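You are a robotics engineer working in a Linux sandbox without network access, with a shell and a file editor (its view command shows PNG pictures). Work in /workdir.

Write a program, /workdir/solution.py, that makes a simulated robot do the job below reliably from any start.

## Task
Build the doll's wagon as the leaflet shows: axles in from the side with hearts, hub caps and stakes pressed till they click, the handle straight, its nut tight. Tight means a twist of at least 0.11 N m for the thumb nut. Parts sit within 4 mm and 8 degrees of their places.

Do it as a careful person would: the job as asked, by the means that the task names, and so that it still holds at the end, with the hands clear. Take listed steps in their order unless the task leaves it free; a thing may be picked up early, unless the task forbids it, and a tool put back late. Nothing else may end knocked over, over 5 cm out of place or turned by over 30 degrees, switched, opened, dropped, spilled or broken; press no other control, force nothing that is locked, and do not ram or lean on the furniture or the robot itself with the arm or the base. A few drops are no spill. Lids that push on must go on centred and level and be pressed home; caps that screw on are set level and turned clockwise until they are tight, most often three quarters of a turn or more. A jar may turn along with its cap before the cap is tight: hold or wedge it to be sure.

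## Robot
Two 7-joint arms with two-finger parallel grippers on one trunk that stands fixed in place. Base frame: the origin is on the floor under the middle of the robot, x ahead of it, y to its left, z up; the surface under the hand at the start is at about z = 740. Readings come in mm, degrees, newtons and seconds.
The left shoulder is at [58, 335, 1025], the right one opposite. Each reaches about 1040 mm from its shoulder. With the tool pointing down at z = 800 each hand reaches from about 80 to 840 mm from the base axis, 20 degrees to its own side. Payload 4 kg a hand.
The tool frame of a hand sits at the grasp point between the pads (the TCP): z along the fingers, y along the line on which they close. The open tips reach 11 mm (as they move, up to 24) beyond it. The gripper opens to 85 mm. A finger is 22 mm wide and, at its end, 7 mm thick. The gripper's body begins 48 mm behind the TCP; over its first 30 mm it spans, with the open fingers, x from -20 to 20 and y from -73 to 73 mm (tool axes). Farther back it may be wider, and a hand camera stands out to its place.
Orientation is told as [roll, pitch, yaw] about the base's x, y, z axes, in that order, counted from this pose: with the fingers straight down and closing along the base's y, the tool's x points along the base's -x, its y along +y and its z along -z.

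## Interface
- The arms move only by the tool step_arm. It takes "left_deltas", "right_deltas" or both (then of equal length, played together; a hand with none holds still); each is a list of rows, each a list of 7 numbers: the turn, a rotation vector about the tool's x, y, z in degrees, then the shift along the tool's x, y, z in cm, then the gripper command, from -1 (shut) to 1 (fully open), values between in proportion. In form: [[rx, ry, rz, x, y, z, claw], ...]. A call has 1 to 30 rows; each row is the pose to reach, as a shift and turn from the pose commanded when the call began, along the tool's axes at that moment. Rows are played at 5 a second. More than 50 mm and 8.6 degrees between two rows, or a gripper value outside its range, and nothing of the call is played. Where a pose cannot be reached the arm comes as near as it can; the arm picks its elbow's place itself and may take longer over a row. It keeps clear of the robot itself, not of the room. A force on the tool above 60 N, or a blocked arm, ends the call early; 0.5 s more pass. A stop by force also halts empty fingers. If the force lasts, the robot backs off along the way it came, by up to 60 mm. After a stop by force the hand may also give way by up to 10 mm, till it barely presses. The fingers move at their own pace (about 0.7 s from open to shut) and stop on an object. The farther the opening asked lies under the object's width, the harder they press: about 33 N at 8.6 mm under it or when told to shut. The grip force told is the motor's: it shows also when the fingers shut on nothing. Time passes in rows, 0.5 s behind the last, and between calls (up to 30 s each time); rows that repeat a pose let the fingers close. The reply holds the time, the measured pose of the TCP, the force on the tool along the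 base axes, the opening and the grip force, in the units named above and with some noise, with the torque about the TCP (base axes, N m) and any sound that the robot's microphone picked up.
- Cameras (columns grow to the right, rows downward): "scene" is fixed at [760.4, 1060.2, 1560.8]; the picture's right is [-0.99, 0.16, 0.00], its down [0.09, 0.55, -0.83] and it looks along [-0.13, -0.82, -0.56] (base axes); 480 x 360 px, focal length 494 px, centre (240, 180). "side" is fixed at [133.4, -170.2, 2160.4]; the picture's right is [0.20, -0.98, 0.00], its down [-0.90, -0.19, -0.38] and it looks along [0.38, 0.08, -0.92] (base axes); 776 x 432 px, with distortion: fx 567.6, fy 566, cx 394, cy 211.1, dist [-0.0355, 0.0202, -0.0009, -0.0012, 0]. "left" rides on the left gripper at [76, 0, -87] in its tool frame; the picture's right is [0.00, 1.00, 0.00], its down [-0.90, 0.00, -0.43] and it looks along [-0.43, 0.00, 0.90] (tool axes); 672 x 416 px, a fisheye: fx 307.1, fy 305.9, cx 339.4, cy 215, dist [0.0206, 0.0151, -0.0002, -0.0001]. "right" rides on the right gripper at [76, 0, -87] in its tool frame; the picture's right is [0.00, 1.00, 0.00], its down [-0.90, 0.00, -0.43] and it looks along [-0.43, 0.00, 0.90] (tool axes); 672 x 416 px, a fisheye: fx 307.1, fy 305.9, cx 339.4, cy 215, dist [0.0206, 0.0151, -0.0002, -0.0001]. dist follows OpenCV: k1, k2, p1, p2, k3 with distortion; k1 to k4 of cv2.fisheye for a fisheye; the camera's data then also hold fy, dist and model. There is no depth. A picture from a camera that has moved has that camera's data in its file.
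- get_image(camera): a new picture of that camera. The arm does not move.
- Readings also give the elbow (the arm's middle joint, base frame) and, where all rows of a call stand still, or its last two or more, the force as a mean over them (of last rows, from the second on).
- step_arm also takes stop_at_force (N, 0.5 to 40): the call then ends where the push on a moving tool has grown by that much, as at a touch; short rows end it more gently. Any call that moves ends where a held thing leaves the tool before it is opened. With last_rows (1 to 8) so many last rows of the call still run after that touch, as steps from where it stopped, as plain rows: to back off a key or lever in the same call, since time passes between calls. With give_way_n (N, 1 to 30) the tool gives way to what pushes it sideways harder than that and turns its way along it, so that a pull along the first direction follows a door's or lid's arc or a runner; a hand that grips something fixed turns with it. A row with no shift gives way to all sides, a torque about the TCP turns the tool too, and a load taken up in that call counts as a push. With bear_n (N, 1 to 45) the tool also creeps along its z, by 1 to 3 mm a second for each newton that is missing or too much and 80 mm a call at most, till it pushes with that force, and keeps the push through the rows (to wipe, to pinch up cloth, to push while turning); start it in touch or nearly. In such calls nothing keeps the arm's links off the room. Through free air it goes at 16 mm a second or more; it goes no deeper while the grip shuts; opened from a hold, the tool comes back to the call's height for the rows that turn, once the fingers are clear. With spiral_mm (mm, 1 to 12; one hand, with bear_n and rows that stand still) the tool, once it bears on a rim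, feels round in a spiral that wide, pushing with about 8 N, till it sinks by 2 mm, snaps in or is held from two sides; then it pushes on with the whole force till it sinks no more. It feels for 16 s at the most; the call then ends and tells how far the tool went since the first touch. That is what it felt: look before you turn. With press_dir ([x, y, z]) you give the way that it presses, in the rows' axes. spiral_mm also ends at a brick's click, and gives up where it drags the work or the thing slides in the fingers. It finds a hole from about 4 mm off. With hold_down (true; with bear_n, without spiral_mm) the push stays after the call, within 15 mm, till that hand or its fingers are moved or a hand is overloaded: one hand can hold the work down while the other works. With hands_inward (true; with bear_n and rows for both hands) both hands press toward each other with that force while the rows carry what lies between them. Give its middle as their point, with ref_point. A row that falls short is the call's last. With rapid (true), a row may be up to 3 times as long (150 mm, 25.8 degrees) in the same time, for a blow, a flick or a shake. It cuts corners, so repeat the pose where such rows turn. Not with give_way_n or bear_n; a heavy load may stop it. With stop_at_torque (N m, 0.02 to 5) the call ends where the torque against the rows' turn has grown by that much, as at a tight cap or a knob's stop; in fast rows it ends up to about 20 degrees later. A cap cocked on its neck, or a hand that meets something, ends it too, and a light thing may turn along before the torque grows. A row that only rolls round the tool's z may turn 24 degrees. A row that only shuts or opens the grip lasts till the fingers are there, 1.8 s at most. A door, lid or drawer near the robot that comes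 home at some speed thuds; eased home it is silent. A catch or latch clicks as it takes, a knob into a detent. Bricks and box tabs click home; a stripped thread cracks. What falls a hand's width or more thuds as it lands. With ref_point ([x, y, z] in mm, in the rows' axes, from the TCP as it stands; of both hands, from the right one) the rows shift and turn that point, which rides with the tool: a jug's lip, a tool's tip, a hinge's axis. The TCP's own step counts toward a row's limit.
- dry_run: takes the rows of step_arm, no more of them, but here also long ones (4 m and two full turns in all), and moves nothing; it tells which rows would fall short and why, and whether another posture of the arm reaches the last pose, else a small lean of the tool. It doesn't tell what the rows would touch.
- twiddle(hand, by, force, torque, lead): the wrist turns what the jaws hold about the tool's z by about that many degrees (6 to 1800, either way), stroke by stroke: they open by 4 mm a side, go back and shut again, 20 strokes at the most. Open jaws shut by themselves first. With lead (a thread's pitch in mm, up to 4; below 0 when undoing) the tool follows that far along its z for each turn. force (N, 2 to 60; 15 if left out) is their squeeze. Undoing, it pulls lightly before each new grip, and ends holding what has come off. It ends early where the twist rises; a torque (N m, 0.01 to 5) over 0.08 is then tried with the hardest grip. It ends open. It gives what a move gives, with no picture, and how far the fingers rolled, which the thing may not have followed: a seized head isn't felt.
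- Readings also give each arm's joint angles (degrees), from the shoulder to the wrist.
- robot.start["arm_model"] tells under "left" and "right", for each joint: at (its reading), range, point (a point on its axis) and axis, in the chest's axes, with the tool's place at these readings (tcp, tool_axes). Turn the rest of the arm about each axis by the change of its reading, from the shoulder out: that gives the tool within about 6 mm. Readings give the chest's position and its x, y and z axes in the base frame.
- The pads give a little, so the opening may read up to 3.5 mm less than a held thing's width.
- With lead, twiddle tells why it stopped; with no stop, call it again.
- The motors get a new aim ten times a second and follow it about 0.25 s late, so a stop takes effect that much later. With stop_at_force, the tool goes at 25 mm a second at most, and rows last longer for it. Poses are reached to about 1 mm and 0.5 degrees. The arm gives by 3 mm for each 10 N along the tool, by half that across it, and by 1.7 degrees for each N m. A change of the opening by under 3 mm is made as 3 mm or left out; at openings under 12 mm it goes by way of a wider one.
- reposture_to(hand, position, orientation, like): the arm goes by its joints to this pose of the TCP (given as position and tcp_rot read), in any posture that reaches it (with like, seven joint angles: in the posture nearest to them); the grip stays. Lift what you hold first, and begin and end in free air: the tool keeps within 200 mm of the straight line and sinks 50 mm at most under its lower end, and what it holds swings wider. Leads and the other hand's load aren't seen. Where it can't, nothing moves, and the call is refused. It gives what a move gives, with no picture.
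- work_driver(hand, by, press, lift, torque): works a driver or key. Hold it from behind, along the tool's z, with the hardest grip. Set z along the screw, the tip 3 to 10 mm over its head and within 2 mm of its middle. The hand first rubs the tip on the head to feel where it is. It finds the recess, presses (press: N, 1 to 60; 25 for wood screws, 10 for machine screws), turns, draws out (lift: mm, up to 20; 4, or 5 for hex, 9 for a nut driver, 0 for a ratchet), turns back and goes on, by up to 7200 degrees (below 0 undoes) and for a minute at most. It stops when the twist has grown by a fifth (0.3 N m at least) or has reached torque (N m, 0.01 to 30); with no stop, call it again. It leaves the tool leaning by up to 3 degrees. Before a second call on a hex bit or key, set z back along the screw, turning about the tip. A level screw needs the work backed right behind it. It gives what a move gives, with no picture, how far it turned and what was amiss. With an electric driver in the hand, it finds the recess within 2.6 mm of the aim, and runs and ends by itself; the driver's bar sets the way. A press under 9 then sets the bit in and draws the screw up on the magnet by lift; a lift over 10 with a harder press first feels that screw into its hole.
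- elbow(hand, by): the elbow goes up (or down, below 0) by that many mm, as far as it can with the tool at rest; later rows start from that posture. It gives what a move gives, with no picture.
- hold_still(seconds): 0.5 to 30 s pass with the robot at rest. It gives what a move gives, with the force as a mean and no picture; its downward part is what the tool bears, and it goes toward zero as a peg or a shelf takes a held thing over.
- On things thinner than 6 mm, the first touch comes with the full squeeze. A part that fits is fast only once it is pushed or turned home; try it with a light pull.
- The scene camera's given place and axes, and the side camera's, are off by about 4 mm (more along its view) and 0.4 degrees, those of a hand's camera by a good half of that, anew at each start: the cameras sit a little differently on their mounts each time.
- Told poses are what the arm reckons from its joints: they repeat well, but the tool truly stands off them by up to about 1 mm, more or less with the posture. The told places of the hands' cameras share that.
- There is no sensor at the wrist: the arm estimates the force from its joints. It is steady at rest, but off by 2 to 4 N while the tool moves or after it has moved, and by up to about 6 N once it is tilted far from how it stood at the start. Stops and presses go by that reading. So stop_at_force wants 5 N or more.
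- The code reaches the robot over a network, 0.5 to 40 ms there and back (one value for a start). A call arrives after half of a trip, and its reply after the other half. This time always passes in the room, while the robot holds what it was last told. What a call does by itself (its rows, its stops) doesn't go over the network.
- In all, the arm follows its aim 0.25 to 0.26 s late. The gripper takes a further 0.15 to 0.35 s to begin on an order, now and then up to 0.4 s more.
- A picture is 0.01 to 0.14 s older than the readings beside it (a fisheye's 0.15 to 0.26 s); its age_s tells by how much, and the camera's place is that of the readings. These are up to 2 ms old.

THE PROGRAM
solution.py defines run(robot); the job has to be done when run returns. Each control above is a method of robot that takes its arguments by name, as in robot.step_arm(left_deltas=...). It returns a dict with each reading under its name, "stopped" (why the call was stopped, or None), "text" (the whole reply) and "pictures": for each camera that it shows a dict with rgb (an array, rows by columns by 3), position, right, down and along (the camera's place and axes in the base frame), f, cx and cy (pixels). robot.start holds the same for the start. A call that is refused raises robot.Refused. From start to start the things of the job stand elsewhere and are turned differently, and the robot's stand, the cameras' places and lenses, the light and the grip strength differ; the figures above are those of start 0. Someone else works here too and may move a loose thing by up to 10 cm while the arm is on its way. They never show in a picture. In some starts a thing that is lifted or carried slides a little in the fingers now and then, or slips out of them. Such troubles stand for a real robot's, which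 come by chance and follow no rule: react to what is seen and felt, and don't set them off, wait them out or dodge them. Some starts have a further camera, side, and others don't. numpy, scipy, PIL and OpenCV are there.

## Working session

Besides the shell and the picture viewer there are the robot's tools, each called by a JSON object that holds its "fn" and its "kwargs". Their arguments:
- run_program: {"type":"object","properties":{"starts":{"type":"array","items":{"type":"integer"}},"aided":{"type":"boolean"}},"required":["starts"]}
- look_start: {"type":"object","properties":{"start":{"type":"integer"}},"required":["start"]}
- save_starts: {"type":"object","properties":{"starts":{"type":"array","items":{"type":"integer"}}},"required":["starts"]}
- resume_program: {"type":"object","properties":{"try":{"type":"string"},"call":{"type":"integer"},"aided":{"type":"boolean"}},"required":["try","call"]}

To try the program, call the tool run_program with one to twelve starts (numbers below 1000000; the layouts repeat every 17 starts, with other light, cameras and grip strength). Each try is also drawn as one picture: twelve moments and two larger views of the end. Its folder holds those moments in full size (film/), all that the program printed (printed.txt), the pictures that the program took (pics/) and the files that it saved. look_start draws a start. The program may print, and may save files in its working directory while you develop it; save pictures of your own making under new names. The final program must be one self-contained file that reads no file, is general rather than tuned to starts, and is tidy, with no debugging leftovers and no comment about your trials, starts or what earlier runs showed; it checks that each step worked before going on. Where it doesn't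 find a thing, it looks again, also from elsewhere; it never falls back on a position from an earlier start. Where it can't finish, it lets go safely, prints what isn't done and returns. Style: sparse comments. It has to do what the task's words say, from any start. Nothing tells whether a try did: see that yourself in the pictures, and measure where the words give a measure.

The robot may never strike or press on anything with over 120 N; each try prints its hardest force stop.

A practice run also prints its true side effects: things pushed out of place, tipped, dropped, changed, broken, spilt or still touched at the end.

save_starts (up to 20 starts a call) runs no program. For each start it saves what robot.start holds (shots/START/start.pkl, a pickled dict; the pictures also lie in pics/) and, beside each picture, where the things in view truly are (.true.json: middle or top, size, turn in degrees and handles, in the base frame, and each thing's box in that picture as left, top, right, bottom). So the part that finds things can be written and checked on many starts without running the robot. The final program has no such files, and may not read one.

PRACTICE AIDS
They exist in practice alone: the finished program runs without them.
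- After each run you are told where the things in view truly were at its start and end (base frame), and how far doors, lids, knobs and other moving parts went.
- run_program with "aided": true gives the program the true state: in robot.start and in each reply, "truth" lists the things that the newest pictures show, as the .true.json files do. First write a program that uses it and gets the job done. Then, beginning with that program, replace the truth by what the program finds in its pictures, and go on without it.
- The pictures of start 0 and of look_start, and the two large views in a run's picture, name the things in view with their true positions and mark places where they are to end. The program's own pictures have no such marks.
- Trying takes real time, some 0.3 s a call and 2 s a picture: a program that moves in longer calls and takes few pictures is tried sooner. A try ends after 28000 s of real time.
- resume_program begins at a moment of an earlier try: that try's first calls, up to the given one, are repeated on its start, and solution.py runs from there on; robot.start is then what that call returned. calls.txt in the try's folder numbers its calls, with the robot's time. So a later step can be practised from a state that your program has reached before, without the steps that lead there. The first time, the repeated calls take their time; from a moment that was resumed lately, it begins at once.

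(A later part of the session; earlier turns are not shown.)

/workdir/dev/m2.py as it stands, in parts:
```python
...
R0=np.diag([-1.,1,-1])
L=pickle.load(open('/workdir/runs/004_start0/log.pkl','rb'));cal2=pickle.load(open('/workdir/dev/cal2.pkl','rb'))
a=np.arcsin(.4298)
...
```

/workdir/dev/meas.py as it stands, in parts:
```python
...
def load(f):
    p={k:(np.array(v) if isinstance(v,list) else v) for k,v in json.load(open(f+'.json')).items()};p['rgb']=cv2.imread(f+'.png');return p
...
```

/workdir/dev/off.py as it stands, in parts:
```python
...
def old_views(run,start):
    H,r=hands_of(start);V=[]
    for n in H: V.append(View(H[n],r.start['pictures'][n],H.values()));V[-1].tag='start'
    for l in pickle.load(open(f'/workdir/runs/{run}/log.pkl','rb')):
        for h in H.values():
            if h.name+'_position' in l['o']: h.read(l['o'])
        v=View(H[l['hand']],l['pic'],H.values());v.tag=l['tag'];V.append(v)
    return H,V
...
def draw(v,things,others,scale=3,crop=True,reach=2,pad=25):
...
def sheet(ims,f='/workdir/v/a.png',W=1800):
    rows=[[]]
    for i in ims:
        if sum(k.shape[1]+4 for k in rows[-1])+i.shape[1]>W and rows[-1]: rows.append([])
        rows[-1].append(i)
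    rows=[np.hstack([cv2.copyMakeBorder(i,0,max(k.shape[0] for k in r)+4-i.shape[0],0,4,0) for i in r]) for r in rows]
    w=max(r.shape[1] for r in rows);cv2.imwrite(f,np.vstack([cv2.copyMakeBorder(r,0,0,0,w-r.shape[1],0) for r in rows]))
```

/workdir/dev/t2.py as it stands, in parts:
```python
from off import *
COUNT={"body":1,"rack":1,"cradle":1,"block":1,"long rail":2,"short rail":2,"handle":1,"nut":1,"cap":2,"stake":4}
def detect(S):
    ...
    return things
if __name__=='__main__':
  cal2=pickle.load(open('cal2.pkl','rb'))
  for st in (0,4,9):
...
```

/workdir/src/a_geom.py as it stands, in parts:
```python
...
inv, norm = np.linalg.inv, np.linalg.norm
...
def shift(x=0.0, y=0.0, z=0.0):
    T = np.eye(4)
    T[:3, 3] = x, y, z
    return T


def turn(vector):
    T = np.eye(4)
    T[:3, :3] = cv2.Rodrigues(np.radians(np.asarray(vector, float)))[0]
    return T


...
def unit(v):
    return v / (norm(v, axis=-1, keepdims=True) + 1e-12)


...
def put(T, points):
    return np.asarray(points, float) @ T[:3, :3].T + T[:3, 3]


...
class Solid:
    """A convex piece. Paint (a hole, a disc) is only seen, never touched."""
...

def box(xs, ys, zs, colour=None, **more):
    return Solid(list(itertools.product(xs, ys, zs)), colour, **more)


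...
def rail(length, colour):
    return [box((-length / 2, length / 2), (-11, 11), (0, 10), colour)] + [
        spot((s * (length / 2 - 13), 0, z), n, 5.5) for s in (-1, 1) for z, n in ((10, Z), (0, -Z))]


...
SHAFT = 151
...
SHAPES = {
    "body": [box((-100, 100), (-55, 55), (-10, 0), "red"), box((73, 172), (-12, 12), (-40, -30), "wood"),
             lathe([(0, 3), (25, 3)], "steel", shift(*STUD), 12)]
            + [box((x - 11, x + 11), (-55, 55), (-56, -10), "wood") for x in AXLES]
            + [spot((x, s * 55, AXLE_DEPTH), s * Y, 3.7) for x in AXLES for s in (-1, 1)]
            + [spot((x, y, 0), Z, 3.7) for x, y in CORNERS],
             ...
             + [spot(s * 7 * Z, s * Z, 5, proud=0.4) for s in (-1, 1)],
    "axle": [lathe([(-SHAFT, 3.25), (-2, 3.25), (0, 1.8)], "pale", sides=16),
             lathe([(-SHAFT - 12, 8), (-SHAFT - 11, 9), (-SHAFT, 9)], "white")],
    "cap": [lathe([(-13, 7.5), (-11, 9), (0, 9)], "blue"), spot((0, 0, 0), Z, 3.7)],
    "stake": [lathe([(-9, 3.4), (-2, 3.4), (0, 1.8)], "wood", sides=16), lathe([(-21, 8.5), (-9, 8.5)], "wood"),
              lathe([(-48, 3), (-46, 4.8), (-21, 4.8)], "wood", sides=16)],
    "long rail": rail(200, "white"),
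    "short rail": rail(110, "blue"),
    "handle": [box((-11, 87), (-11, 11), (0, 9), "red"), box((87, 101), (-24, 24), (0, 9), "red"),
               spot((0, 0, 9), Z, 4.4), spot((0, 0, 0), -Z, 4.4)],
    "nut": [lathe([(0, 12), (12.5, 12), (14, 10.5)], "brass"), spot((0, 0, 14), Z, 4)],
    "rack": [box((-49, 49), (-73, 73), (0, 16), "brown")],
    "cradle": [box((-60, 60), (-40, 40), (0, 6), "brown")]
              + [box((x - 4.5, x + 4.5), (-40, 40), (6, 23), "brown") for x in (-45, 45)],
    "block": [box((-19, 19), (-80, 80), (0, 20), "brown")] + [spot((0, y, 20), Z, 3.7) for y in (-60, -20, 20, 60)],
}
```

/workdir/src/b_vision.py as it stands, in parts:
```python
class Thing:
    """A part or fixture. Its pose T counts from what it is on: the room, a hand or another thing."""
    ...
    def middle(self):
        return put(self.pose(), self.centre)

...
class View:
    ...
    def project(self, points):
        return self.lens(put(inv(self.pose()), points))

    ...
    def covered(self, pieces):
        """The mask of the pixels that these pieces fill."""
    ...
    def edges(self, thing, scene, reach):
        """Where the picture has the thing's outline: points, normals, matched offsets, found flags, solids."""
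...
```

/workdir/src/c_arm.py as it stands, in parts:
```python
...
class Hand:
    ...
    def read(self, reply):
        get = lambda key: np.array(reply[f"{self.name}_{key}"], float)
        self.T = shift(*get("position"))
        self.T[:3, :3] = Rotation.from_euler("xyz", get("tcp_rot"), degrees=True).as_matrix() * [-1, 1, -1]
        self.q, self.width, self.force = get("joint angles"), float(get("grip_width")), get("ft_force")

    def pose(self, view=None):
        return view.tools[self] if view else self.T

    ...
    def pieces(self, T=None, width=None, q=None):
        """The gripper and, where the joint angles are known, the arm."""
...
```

```bash
cd /workdir/dev; cat > t3.py <<'E'
from off import *
H,V=old_views('004_start0',0);V=V[2:]
tt,m=pickle.load(open('things0.pkl','rb'));things=[Thing(k,T) for k,T in tt]
for n in H:H[n].mount=m[n]
def near(k,x,y): return min((t for t in things if t.kind==k),key=lambda t:norm(t.middle()[:2]-[x,y]))
ims=[]
for k,x,y,vs,give,sc in [('stake',495,-133,[0,1,2,3],FREE,3),('nut',492,-198,[0,1,2,3],FREE,3),('cap',789,204,[19,20,21,22],FREE,3),('wheel',491,168,[11,12,14],FREE,2),('axle',657,260,[15,16,17],FREE,2),('body',614,-65,[2,4,5,6],FREE,1),('handle',627,-285,[5,6,7],FREE,1),('rack',500,200,[11,12,13],FREE,1),('cradle',680,260,[15,16,17],FREE,1),('block',745,-87,[8,6,9],FREE,1)]:
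    t=near(k,x,y);T0=t.T.copy();t0=time.time();q=fit([t],[V[i] for i in vs],things,give);T1=t.T.copy()
    print(k,q,t.middle(),t.T[:3,2]*57.3,round(time.time()-t0,2))
    for i in vs[:3 if sc>1 else 2]: ims.append(draw(V[i],[t],things,sc,pad=12))
    for i in vs:
        t.T=shift(2,-2,0)@T1;q=fit([t],[V[i]],things,FLAT);print('   ',t.middle()-put(T1,t.centre),q,end='')
    print();t.T=T1
sheet(ims)
E
python3 t3.py
```

```text
stake [0.85] [ 495.09 -133.34  749.08] [-56.1   -9.89   6.17] 0.15
    [ 0.12  0.03 -0.  ] [0.94]    [-0.01 -0.03  0.  ] [0.78]    [-0.15  0.38  0.  ] [0.72]    [-0.11  0.01  0.  ] [0.89]
nut [0.91] [ 492.24 -197.3   747.58] [-0.44  6.47 56.93] 0.19
    [0.15 0.03 0.  ] [1.]    [ 0.12 -0.08  0.  ] [0.91]    [-0.21  0.33 -0.  ] [0.78]    [-0.08 -0.    0.  ] [0.96]
cap [0.94] [789.11 204.41 745.79] [  3.73   0.91 -57.17] 0.17
    [ 0.46  0.27 -0.  ] [1.]    [ 0.42 -0.12  0.  ] [1.]    [-0.01 -0.16 -0.  ] [0.86]    [-0.09  0.24 -0.  ] [0.85]
wheel [0.93] [491.89 168.19 773.33] [54.94 16.2   1.47] 0.22
    [-0.04 -0.26 -0.  ] [0.82]    [-0.06  0.12 -0.  ] [0.97]    [ 0.05 -0.05 -0.  ] [0.95]
axle [0.95] [656.71 260.23 761.1 ] [  6.06 -56.98  -0.43] 0.12
    [ 0.57  0.36 -0.  ] [0.8]    [-0.31  0.47 -0.  ] [0.87]    [ 0.2  -0.01 -0.  ] [0.83]
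body [0.85] [613.98 -64.9  768.01] [  0.     0.07 -57.3 ] 0.33
    [ 0.18 -0.33 -0.  ] [0.79]    [-0.2   0.02  0.  ] [0.87]    [-0.01  0.09 -0.  ] [0.87]    [-0.21  0.08 -0.  ] [0.96]
handle [0.87] [ 627.8  -285.92  743.52] [ 0.21 -2.5  57.24] 0.15
    [ 0.01  0.09 -0.  ] [0.93]    [-0.06  0.04 -0.  ] [0.87]    [-0.17 -0.69 -0.  ] [0.9]
rack [0.69] [506.76 210.91 749.55] [-4.13 -1.59 57.13] 0.12
    [0.12 0.29 0.  ] [0.71]    [-0.14  0.24 -0.  ] [0.73]    [-0.19 -0.13  0.  ] [0.62]
cradle [0.8] [677.8  266.82 751.25] [-1.04 -0.76 57.29] 0.14
    [0.37 0.11 0.  ] [0.73]    [-0.18 -0.14 -0.  ] [0.84]    [-0.21  0.22  0.  ] [0.74]
block [0.77] [746.09 -86.78 750.05] [-4.31 -0.23 57.14] 0.16
    [0.12 0.25 0.  ] [0.9]    [-0.21 -0.28 -0.  ] [0.66]    [ 1.15 -0.28  0.  ] [0.59]
```

View /workdir/v/a.png

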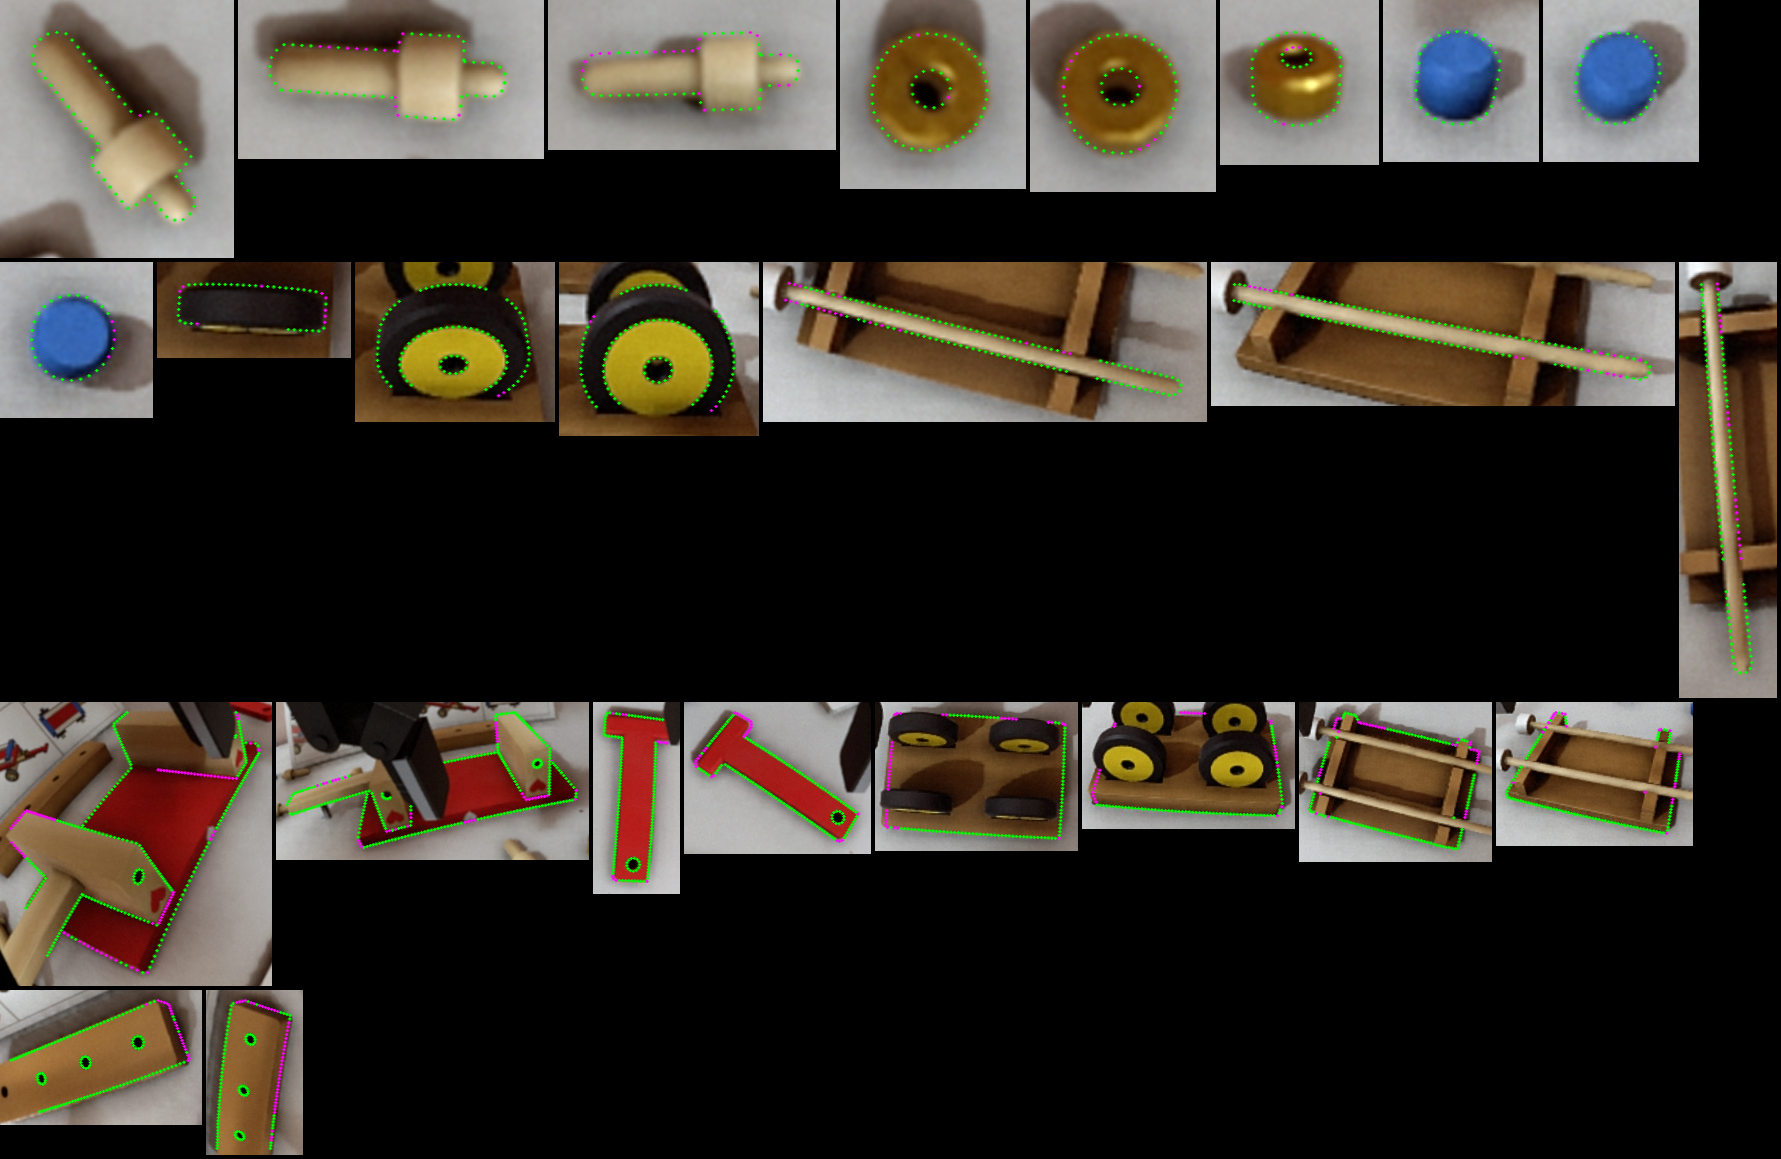

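```bash
cd /workdir/dev; cat > t4.py <<'E'
from off import *
def dims(t,vs,things):
    own=[s for s in t.solids if s.colour not in("white","steel")];rows={i:[] for i in range(len(own))}
    for v in vs:
        P,out,tg,found,idx=v.edges(t,[p for o in things if o is not t for p in o.pieces(v)],3)
        T=t.pose(v);now=(v.project(put(T,P))*out).sum(1)
        G=np.stack([((v.project(put(T,P+.1*e))*out).sum(1)-now)/.1 for e in np.eye(3)],1)
        for p,g,e,f,i in zip(P,G,tg-now,found,idx):
            if not f: continue
            s=own[i];lo,hi=s.corners.min(0),s.corners.max(0);u=(p-lo)/(hi-lo+1e-9)
            if s.paint: rows[i].append([*g,g@unit(p-s.centre),0,0,e])
            elif len(s.corners)==8: rows[i].append([*(g*(1-u)),*(g*u),e])
            else: rows[i].append([g[:2]@unit(p[:2]-s.centre[:2]),g[2]*(1-u[2]),g[2]*u[2],0,0,0,e])
    for i,r in rows.items():
        if len(r)<25: continue
        r=np.array(r);A,b=r[:,:6],r[:,6];w=np.ones(len(b))
        for _ in range(6):
            x=np.linalg.solve(A.T@(A*w[:,None])+2*np.eye(6),A.T@(w*b));w=1/(1+((b-A@x)/.7)**2)**2
        print('  ',t.kind,own[i].colour,own[i].centre,len(b),x)
if __name__=='__main__':
    H,V=old_views('004_start0',0);V=V[2:]
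    tt,m=pickle.load(open('things0.pkl','rb'));things=[Thing(k,T) for k,T in tt];cal2=pickle.load(open('cal2.pkl','rb'))
    for n in H:H[n].mount=MOUNT@shift(*cal2[0,n][:3])@turn(cal2[0,n][3:])
    def near(k,x,y): return min((t for t in things if t.kind==k),key=lambda t:norm(t.middle()[:2]-[x,y]))
    for k,x,y,vs in [('stake',495,-133,[0,1,2,3,4]),('nut',492,-198,[0,1,2,3,4,6,7]),('cap',789,204,[17,18,19,20,21,22]),('wheel',491,168,[11,12,13,14]),('axle',657,260,[15,16,17,18,19,20]),('body',614,-65,range(13)),('handle',627,-285,[5,6,7,8,9,10]),('short rail',764,-350,[7,8,9,10]),('long rail',480,-10,[0,1,2,3,4]),('rack',500,200,[11,12,13,14]),('cradle',680,260,[15,16,17,18]),('block',745,-87,[1,2,5,6,7,8,9,10])]:
        t=near(k,x,y);vs=[V[i] for i in vs];fit([t],vs,things,FREE if k in('stake','wheel','axle') else (9,9,3,0,0,9));print(k,t.middle(),t.T[2,3]);dims(t,vs,things)
    H,V=old_views('003_start9',9);tt,m=pickle.load(open('things9.pkl','rb'));things=[Thing(k,T) for k,T in tt]
    for n in H:H[n].mount=m[n]
    sheet([draw(v,things,things,1,False) for v in V if v.tag=='survey'][:12:2],W=2100)
E
python3 t4.py
```

```text
stake [ 494.89 -133.35  748.04] 751.0816910191244
   stake wood [ 0.   0.  -4.5] 46 [ 0.18  0.04 -0.04  0.    0.    0.  ]
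   stake wood [  0.   0. -15.] 105 [-0.05  0.54 -0.24  0.    0.    0.  ]
   stake wood [  0.    0.  -34.5] 132 [ 0.12 -0.15  0.03  0.    0.    0.  ]
nut [ 492.13 -197.44  746.39] 739.2870567407406
   nut brass [0. 0. 7.] 263 [-0.14  1.19  0.68  0.    0.    0.  ]
   nut hole [ 0.    0.   14.17] 85 [-0.09  0.35 -0.2   0.15  0.    0.  ]
cap [789.05 204.55 745.58] 739.1834866773344
   cap blue [ 0.   0.  -6.5] 177 [-0.24  0.24 -0.46  0.    0.    0.  ]
wheel [491.81 168.32 773.22] 773.2161190076773
   wheel black [0. 0. 0.] 215 [ 0.04 -0.02 -0.19  0.    0.    0.  ]
   wheel yellow [ 0.    0.   -7.17] 75 [-0.02 -0.01  0.23 -0.16  0.    0.  ]
   wheel hole [ 0.    0.   -7.37] 25 [-0.1   0.02  0.    0.18  0.    0.  ]
axle [657.14 259.93 760.48] 760.9689538562535
   axle pale [  0.    0.  -75.5] 712 [-0.45  0.25 -0.41  0.    0.    0.  ]
body [613.99 -64.93 767.74] 739.8403179180265
   body red [ 0.  0. -5.] 806 [ 0.06  0.06 -0.98  0.17  0.11  0.02]
   body wood [122.5   0.  -35. ] 251 [ 0.    0.23  0.55  0.07 -0.44  0.1 ]
   body wood [ 62.   0. -33.] 569 [ 0.79 -0.28  0.45 -0.02 -0.14 -1.75]
   body wood [-62.   0. -33.] 986 [-0.1   0.04  0.31 -0.23 -0.35 -1.85]
   body hole [ 62.   -55.17 -44.  ] 61 [ 0.01  0.06  0.01 -0.22  0.    0.  ]
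   body hole [-62.   -55.17 -44.  ] 32 [ 0.02  0.28  0.05 -0.35  0.    0.  ]
   body hole [-62.    55.17 -44.  ] 27 [-0.26 -0.16 -0.19 -0.08  0.    0.  ]
handle [ 627.84 -285.87  743.58] 739.0752783050856
   handle red [38.   0.   4.5] 501 [-0.12  0.38  1.23  0.    0.12  0.11]
   handle red [94.   0.   4.5] 221 [ 0.17  0.87  1.39 -0.69 -0.46 -1.14]
   handle hole [0.   0.   9.17] 61 [ 0.26  0.16  0.26 -0.08  0.    0.  ]
short rail [ 764.76 -350.92  744.06] 739.0609284333472
   short rail blue [0. 0. 5.] 345 [ 0.07 -0.04  0.88 -0.25 -0.22 -0.03]
   short rail hole [-42.     0.    10.17] 33 [-0.03 -0.23  0.06 -0.02  0.    0.  ]
   short rail hole [42.    0.   10.17] 45 [ 0.2  -0.18  0.07 -0.08  0.    0.  ]
long rail [481.01 -10.17 744.97] 739.965814004738
   long rail hole [-87.     0.    10.17] 85 [ 0.02 -0.01  0.06 -0.05  0.    0.  ]
   long rail hole [87.    0.   10.17] 36 [-0.02  0.05 -0.09 -0.33  0.    0.  ]
rack [506.43 210.82 747.28] 739.276875178074
   rack brown [0. 0. 8.] 391 [ 0.06  0.13 -0.05  1.13  2.17  0.67]
cradle [677.99 267.02 750.5 ] 738.9978248520797
   cradle brown [0. 0. 3.] 339 [-0.09  0.13 -0.18  0.01 -0.13  0.68]
   cradle brown [-45.    0.   14.5] 102 [ 0.21  0.11 -0.   -0.31 -0.55 -0.53]
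   cradle brown [45.   0.  14.5] 51 [ 0.76  0.03  0.   -0.22 -0.39  0.01]
block [745.2  -87.04 749.65] 739.549495925241
   block brown [ 0.  0. 10.] 593 [-0.71  0.32 -0.21  1.19 -0.44 -0.08]
   block hole [  0.   -60.    20.17] 85 [-0.   -0.16  0.15  0.22  0.    0.  ]
   block hole [  0.   -20.    20.17] 67 [0.02 0.02 0.08 0.07 0.   0.  ]
   block hole [ 0.   20.   20.17] 53 [-0.02  0.11 -0.05 -0.01  0.    0.  ]
```

View /workdir/v/a.png

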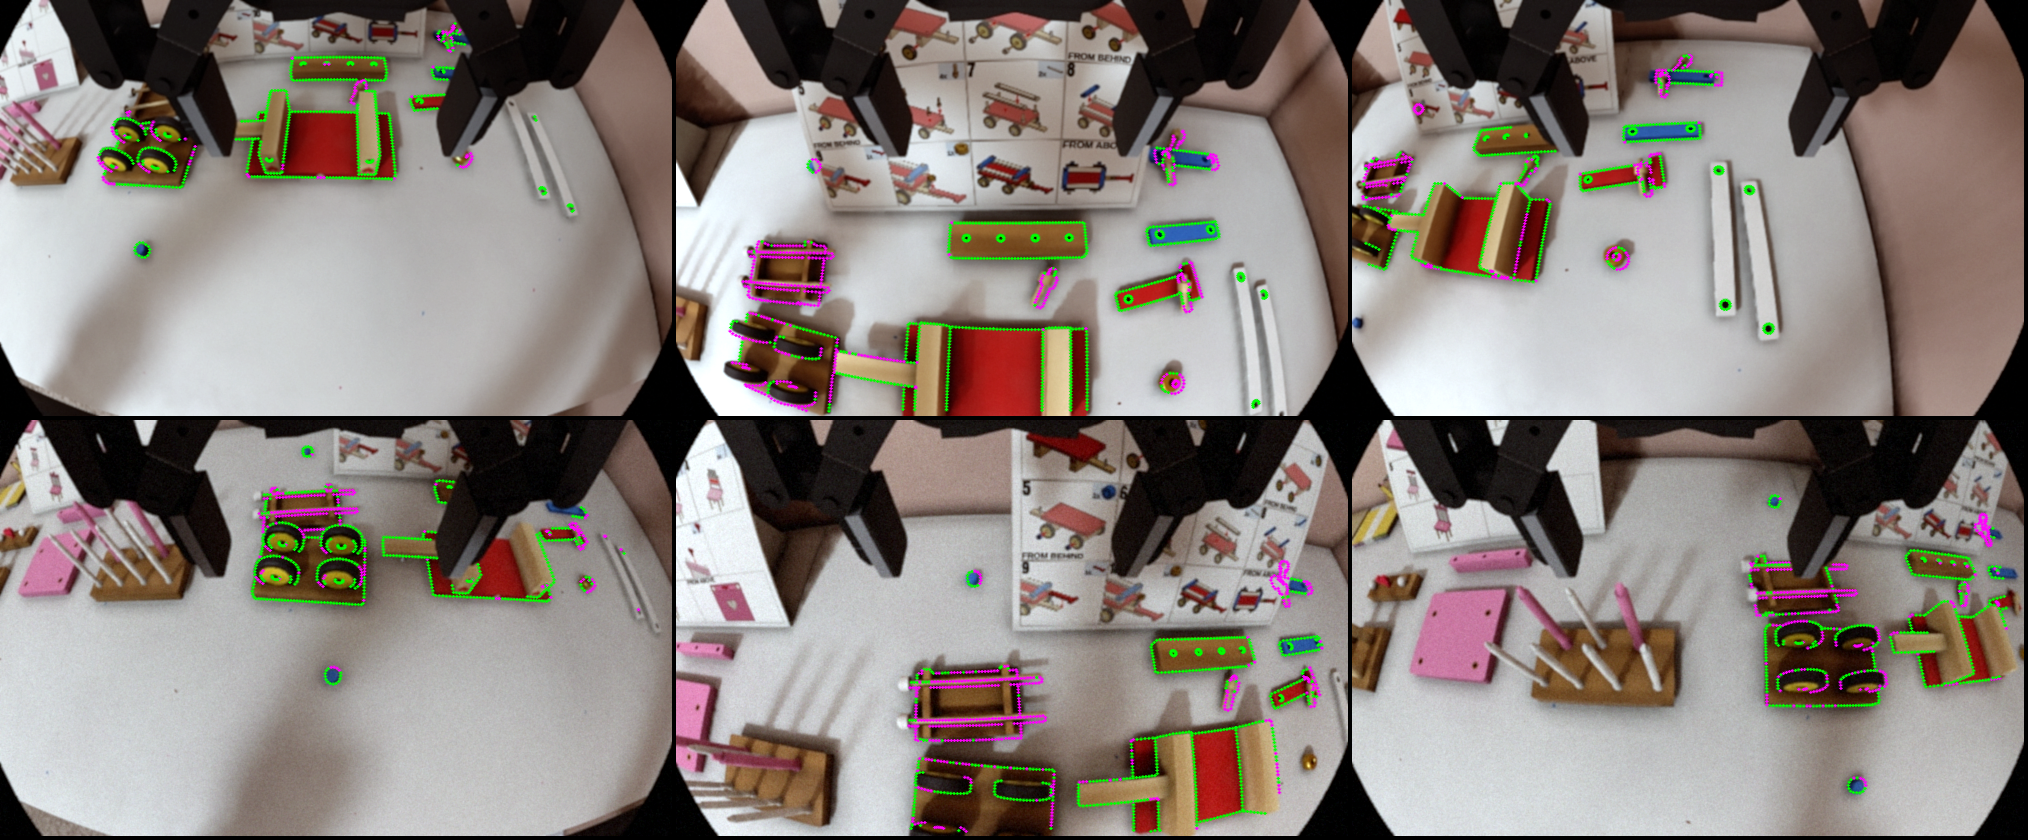

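```bash
cd /workdir; python3 - <<'E'
s=open('src/a_geom.py').read()
s=s.replace('''def box(xs, ys, zs, colour=None, **more):
    return Solid(list(itertools.product(xs, ys, zs)), colour, **more)
''','''def box(xs, ys, zs, colour=None, bevel=0.0):
    corners = np.array(list(itertools.product(xs, ys, zs)), float)
    inward = np.sign(corners.mean(0) - corners) * bevel
    return Solid(np.vstack([corners + inward * (1 - e) for e in np.eye(3)]), colour)
''')
s=s.replace('(0, 10), colour)]','(0, 10), colour, 0.8)]')
s=s.replace('(-10, 0), "red"), box((73, 172), (-12, 12), (-40, -30), "wood"),','(-10, 0), "red", 0.8), box((73, 172), (-12, 12), (-40, -30), "wood", 0.6),')
s=s.replace('(-56, -10), "wood")','(-56, -10), "wood", 0.6)').replace('s * Y, 3.7)','s * Y, 3.5)')
s=s.replace('(-SHAFT, 3.25), (-2, 3.25), (0, 1.8)','(-SHAFT, 3), (-2, 3), (0, 1.5)')
s=s.replace('(-13, 7.5), (-11, 9), (0, 9)','(-13, 7.3), (-11, 8.8), (0, 8.8)')
s=s.replace('(-9, 3.4), (-2, 3.4)','(-9, 3.5), (-2, 3.5)').replace('(-46, 4.8), (-21, 4.8)','(-46, 4.9), (-21, 4.9)')
s=s.replace('box((-11, 87), (-11, 11), (0, 9), "red"), box((87, 101), (-24, 24), (0, 9), "red"),','box((-11, 90), (-11, 11), (0, 9), "red", 0.8), box((87, 101), (-24, 24), (0, 9), "red", 1.2),')
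s=s.replace('[(0, 12), (12.5, 12), (14, 10.5)]','[(0, 10.5), (1.5, 11.9), (12.5, 11.9), (14, 10.5)]')
s=s.replace('box((-49, 49), (-73, 73)','box((-49, 49), (-74, 74)').replace('box((-19, 19), (-80, 80)','box((-20, 20), (-80, 80)')
open('src/a_geom.py','w').write(s)
E
cd dev; cat > t5.py <<'E'
from off import *
H,V=old_views('003_start9',9);tt,m=pickle.load(open('things9.pkl','rb'));things=[Thing(k,T) for k,T in tt]
for n in H:H[n].mount=m[n]
B=[t for t in things if t.kind=='block'][0].T;print(B)
room=[Solid([(x,y,z) for x,z in((44,0),(185,262),(235,0)) for y in(-177,250)]),box((-215,-125),(480,662),(0,165)),box((-550,245),(-520,900),(-1,0)),box((-500,245),(-536,-535),(0,300)),Solid([(x,y,z) for x,z in((44,0),(185,262),(235,0)) for y in(590,1000)])]
ims=[]
for v in [V[i] for i in (3,4,5,28,29,30)]:
    im=np.clip(v.rgb[...,::-1]*190,0,255).astype(np.uint8).copy()
    for s in room:
        C=np.unique(s.corners.round(),axis=0)
        for a,b in itertools.combinations(C,2):
            if (abs(a-b)>2).sum()>1 and not (len(C)==6 and a[1]==b[1]): continue
            P=put(shift(*B[:3,3]),np.linspace(a,b,60));P=P[put(inv(v.pose()),P)[:,2]>10]
            if len(P): cv2.polylines(im,[v.project(P).astype(np.int32)],False,(0,255,0),1)
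    mk=v.covered(v.arms);cs,_=cv2.findContours(cv2.erode(mk,np.ones((7,7))),cv2.RETR_LIST,1);cv2.drawContours(im,cs,-1,(0,255,255),1)
    ims.append(im[::-1,::-1])
ims.append(cv2.resize(cv2.imread('/workdir/shots/9/pics/000_scene.png'),None,fx=1.4,fy=1.4));ims.append(cv2.imread('/workdir/shots/9/pics/000_side.png'))
sheet(ims,W=2100)
E
python3 t5.py
```

```text
[[   1.      0.     -0.    744.57]
 [  -0.      1.     -0.   -138.47]
 [   0.      0.      1.    740.  ]
 [   0.      0.      0.      1.  ]]
```

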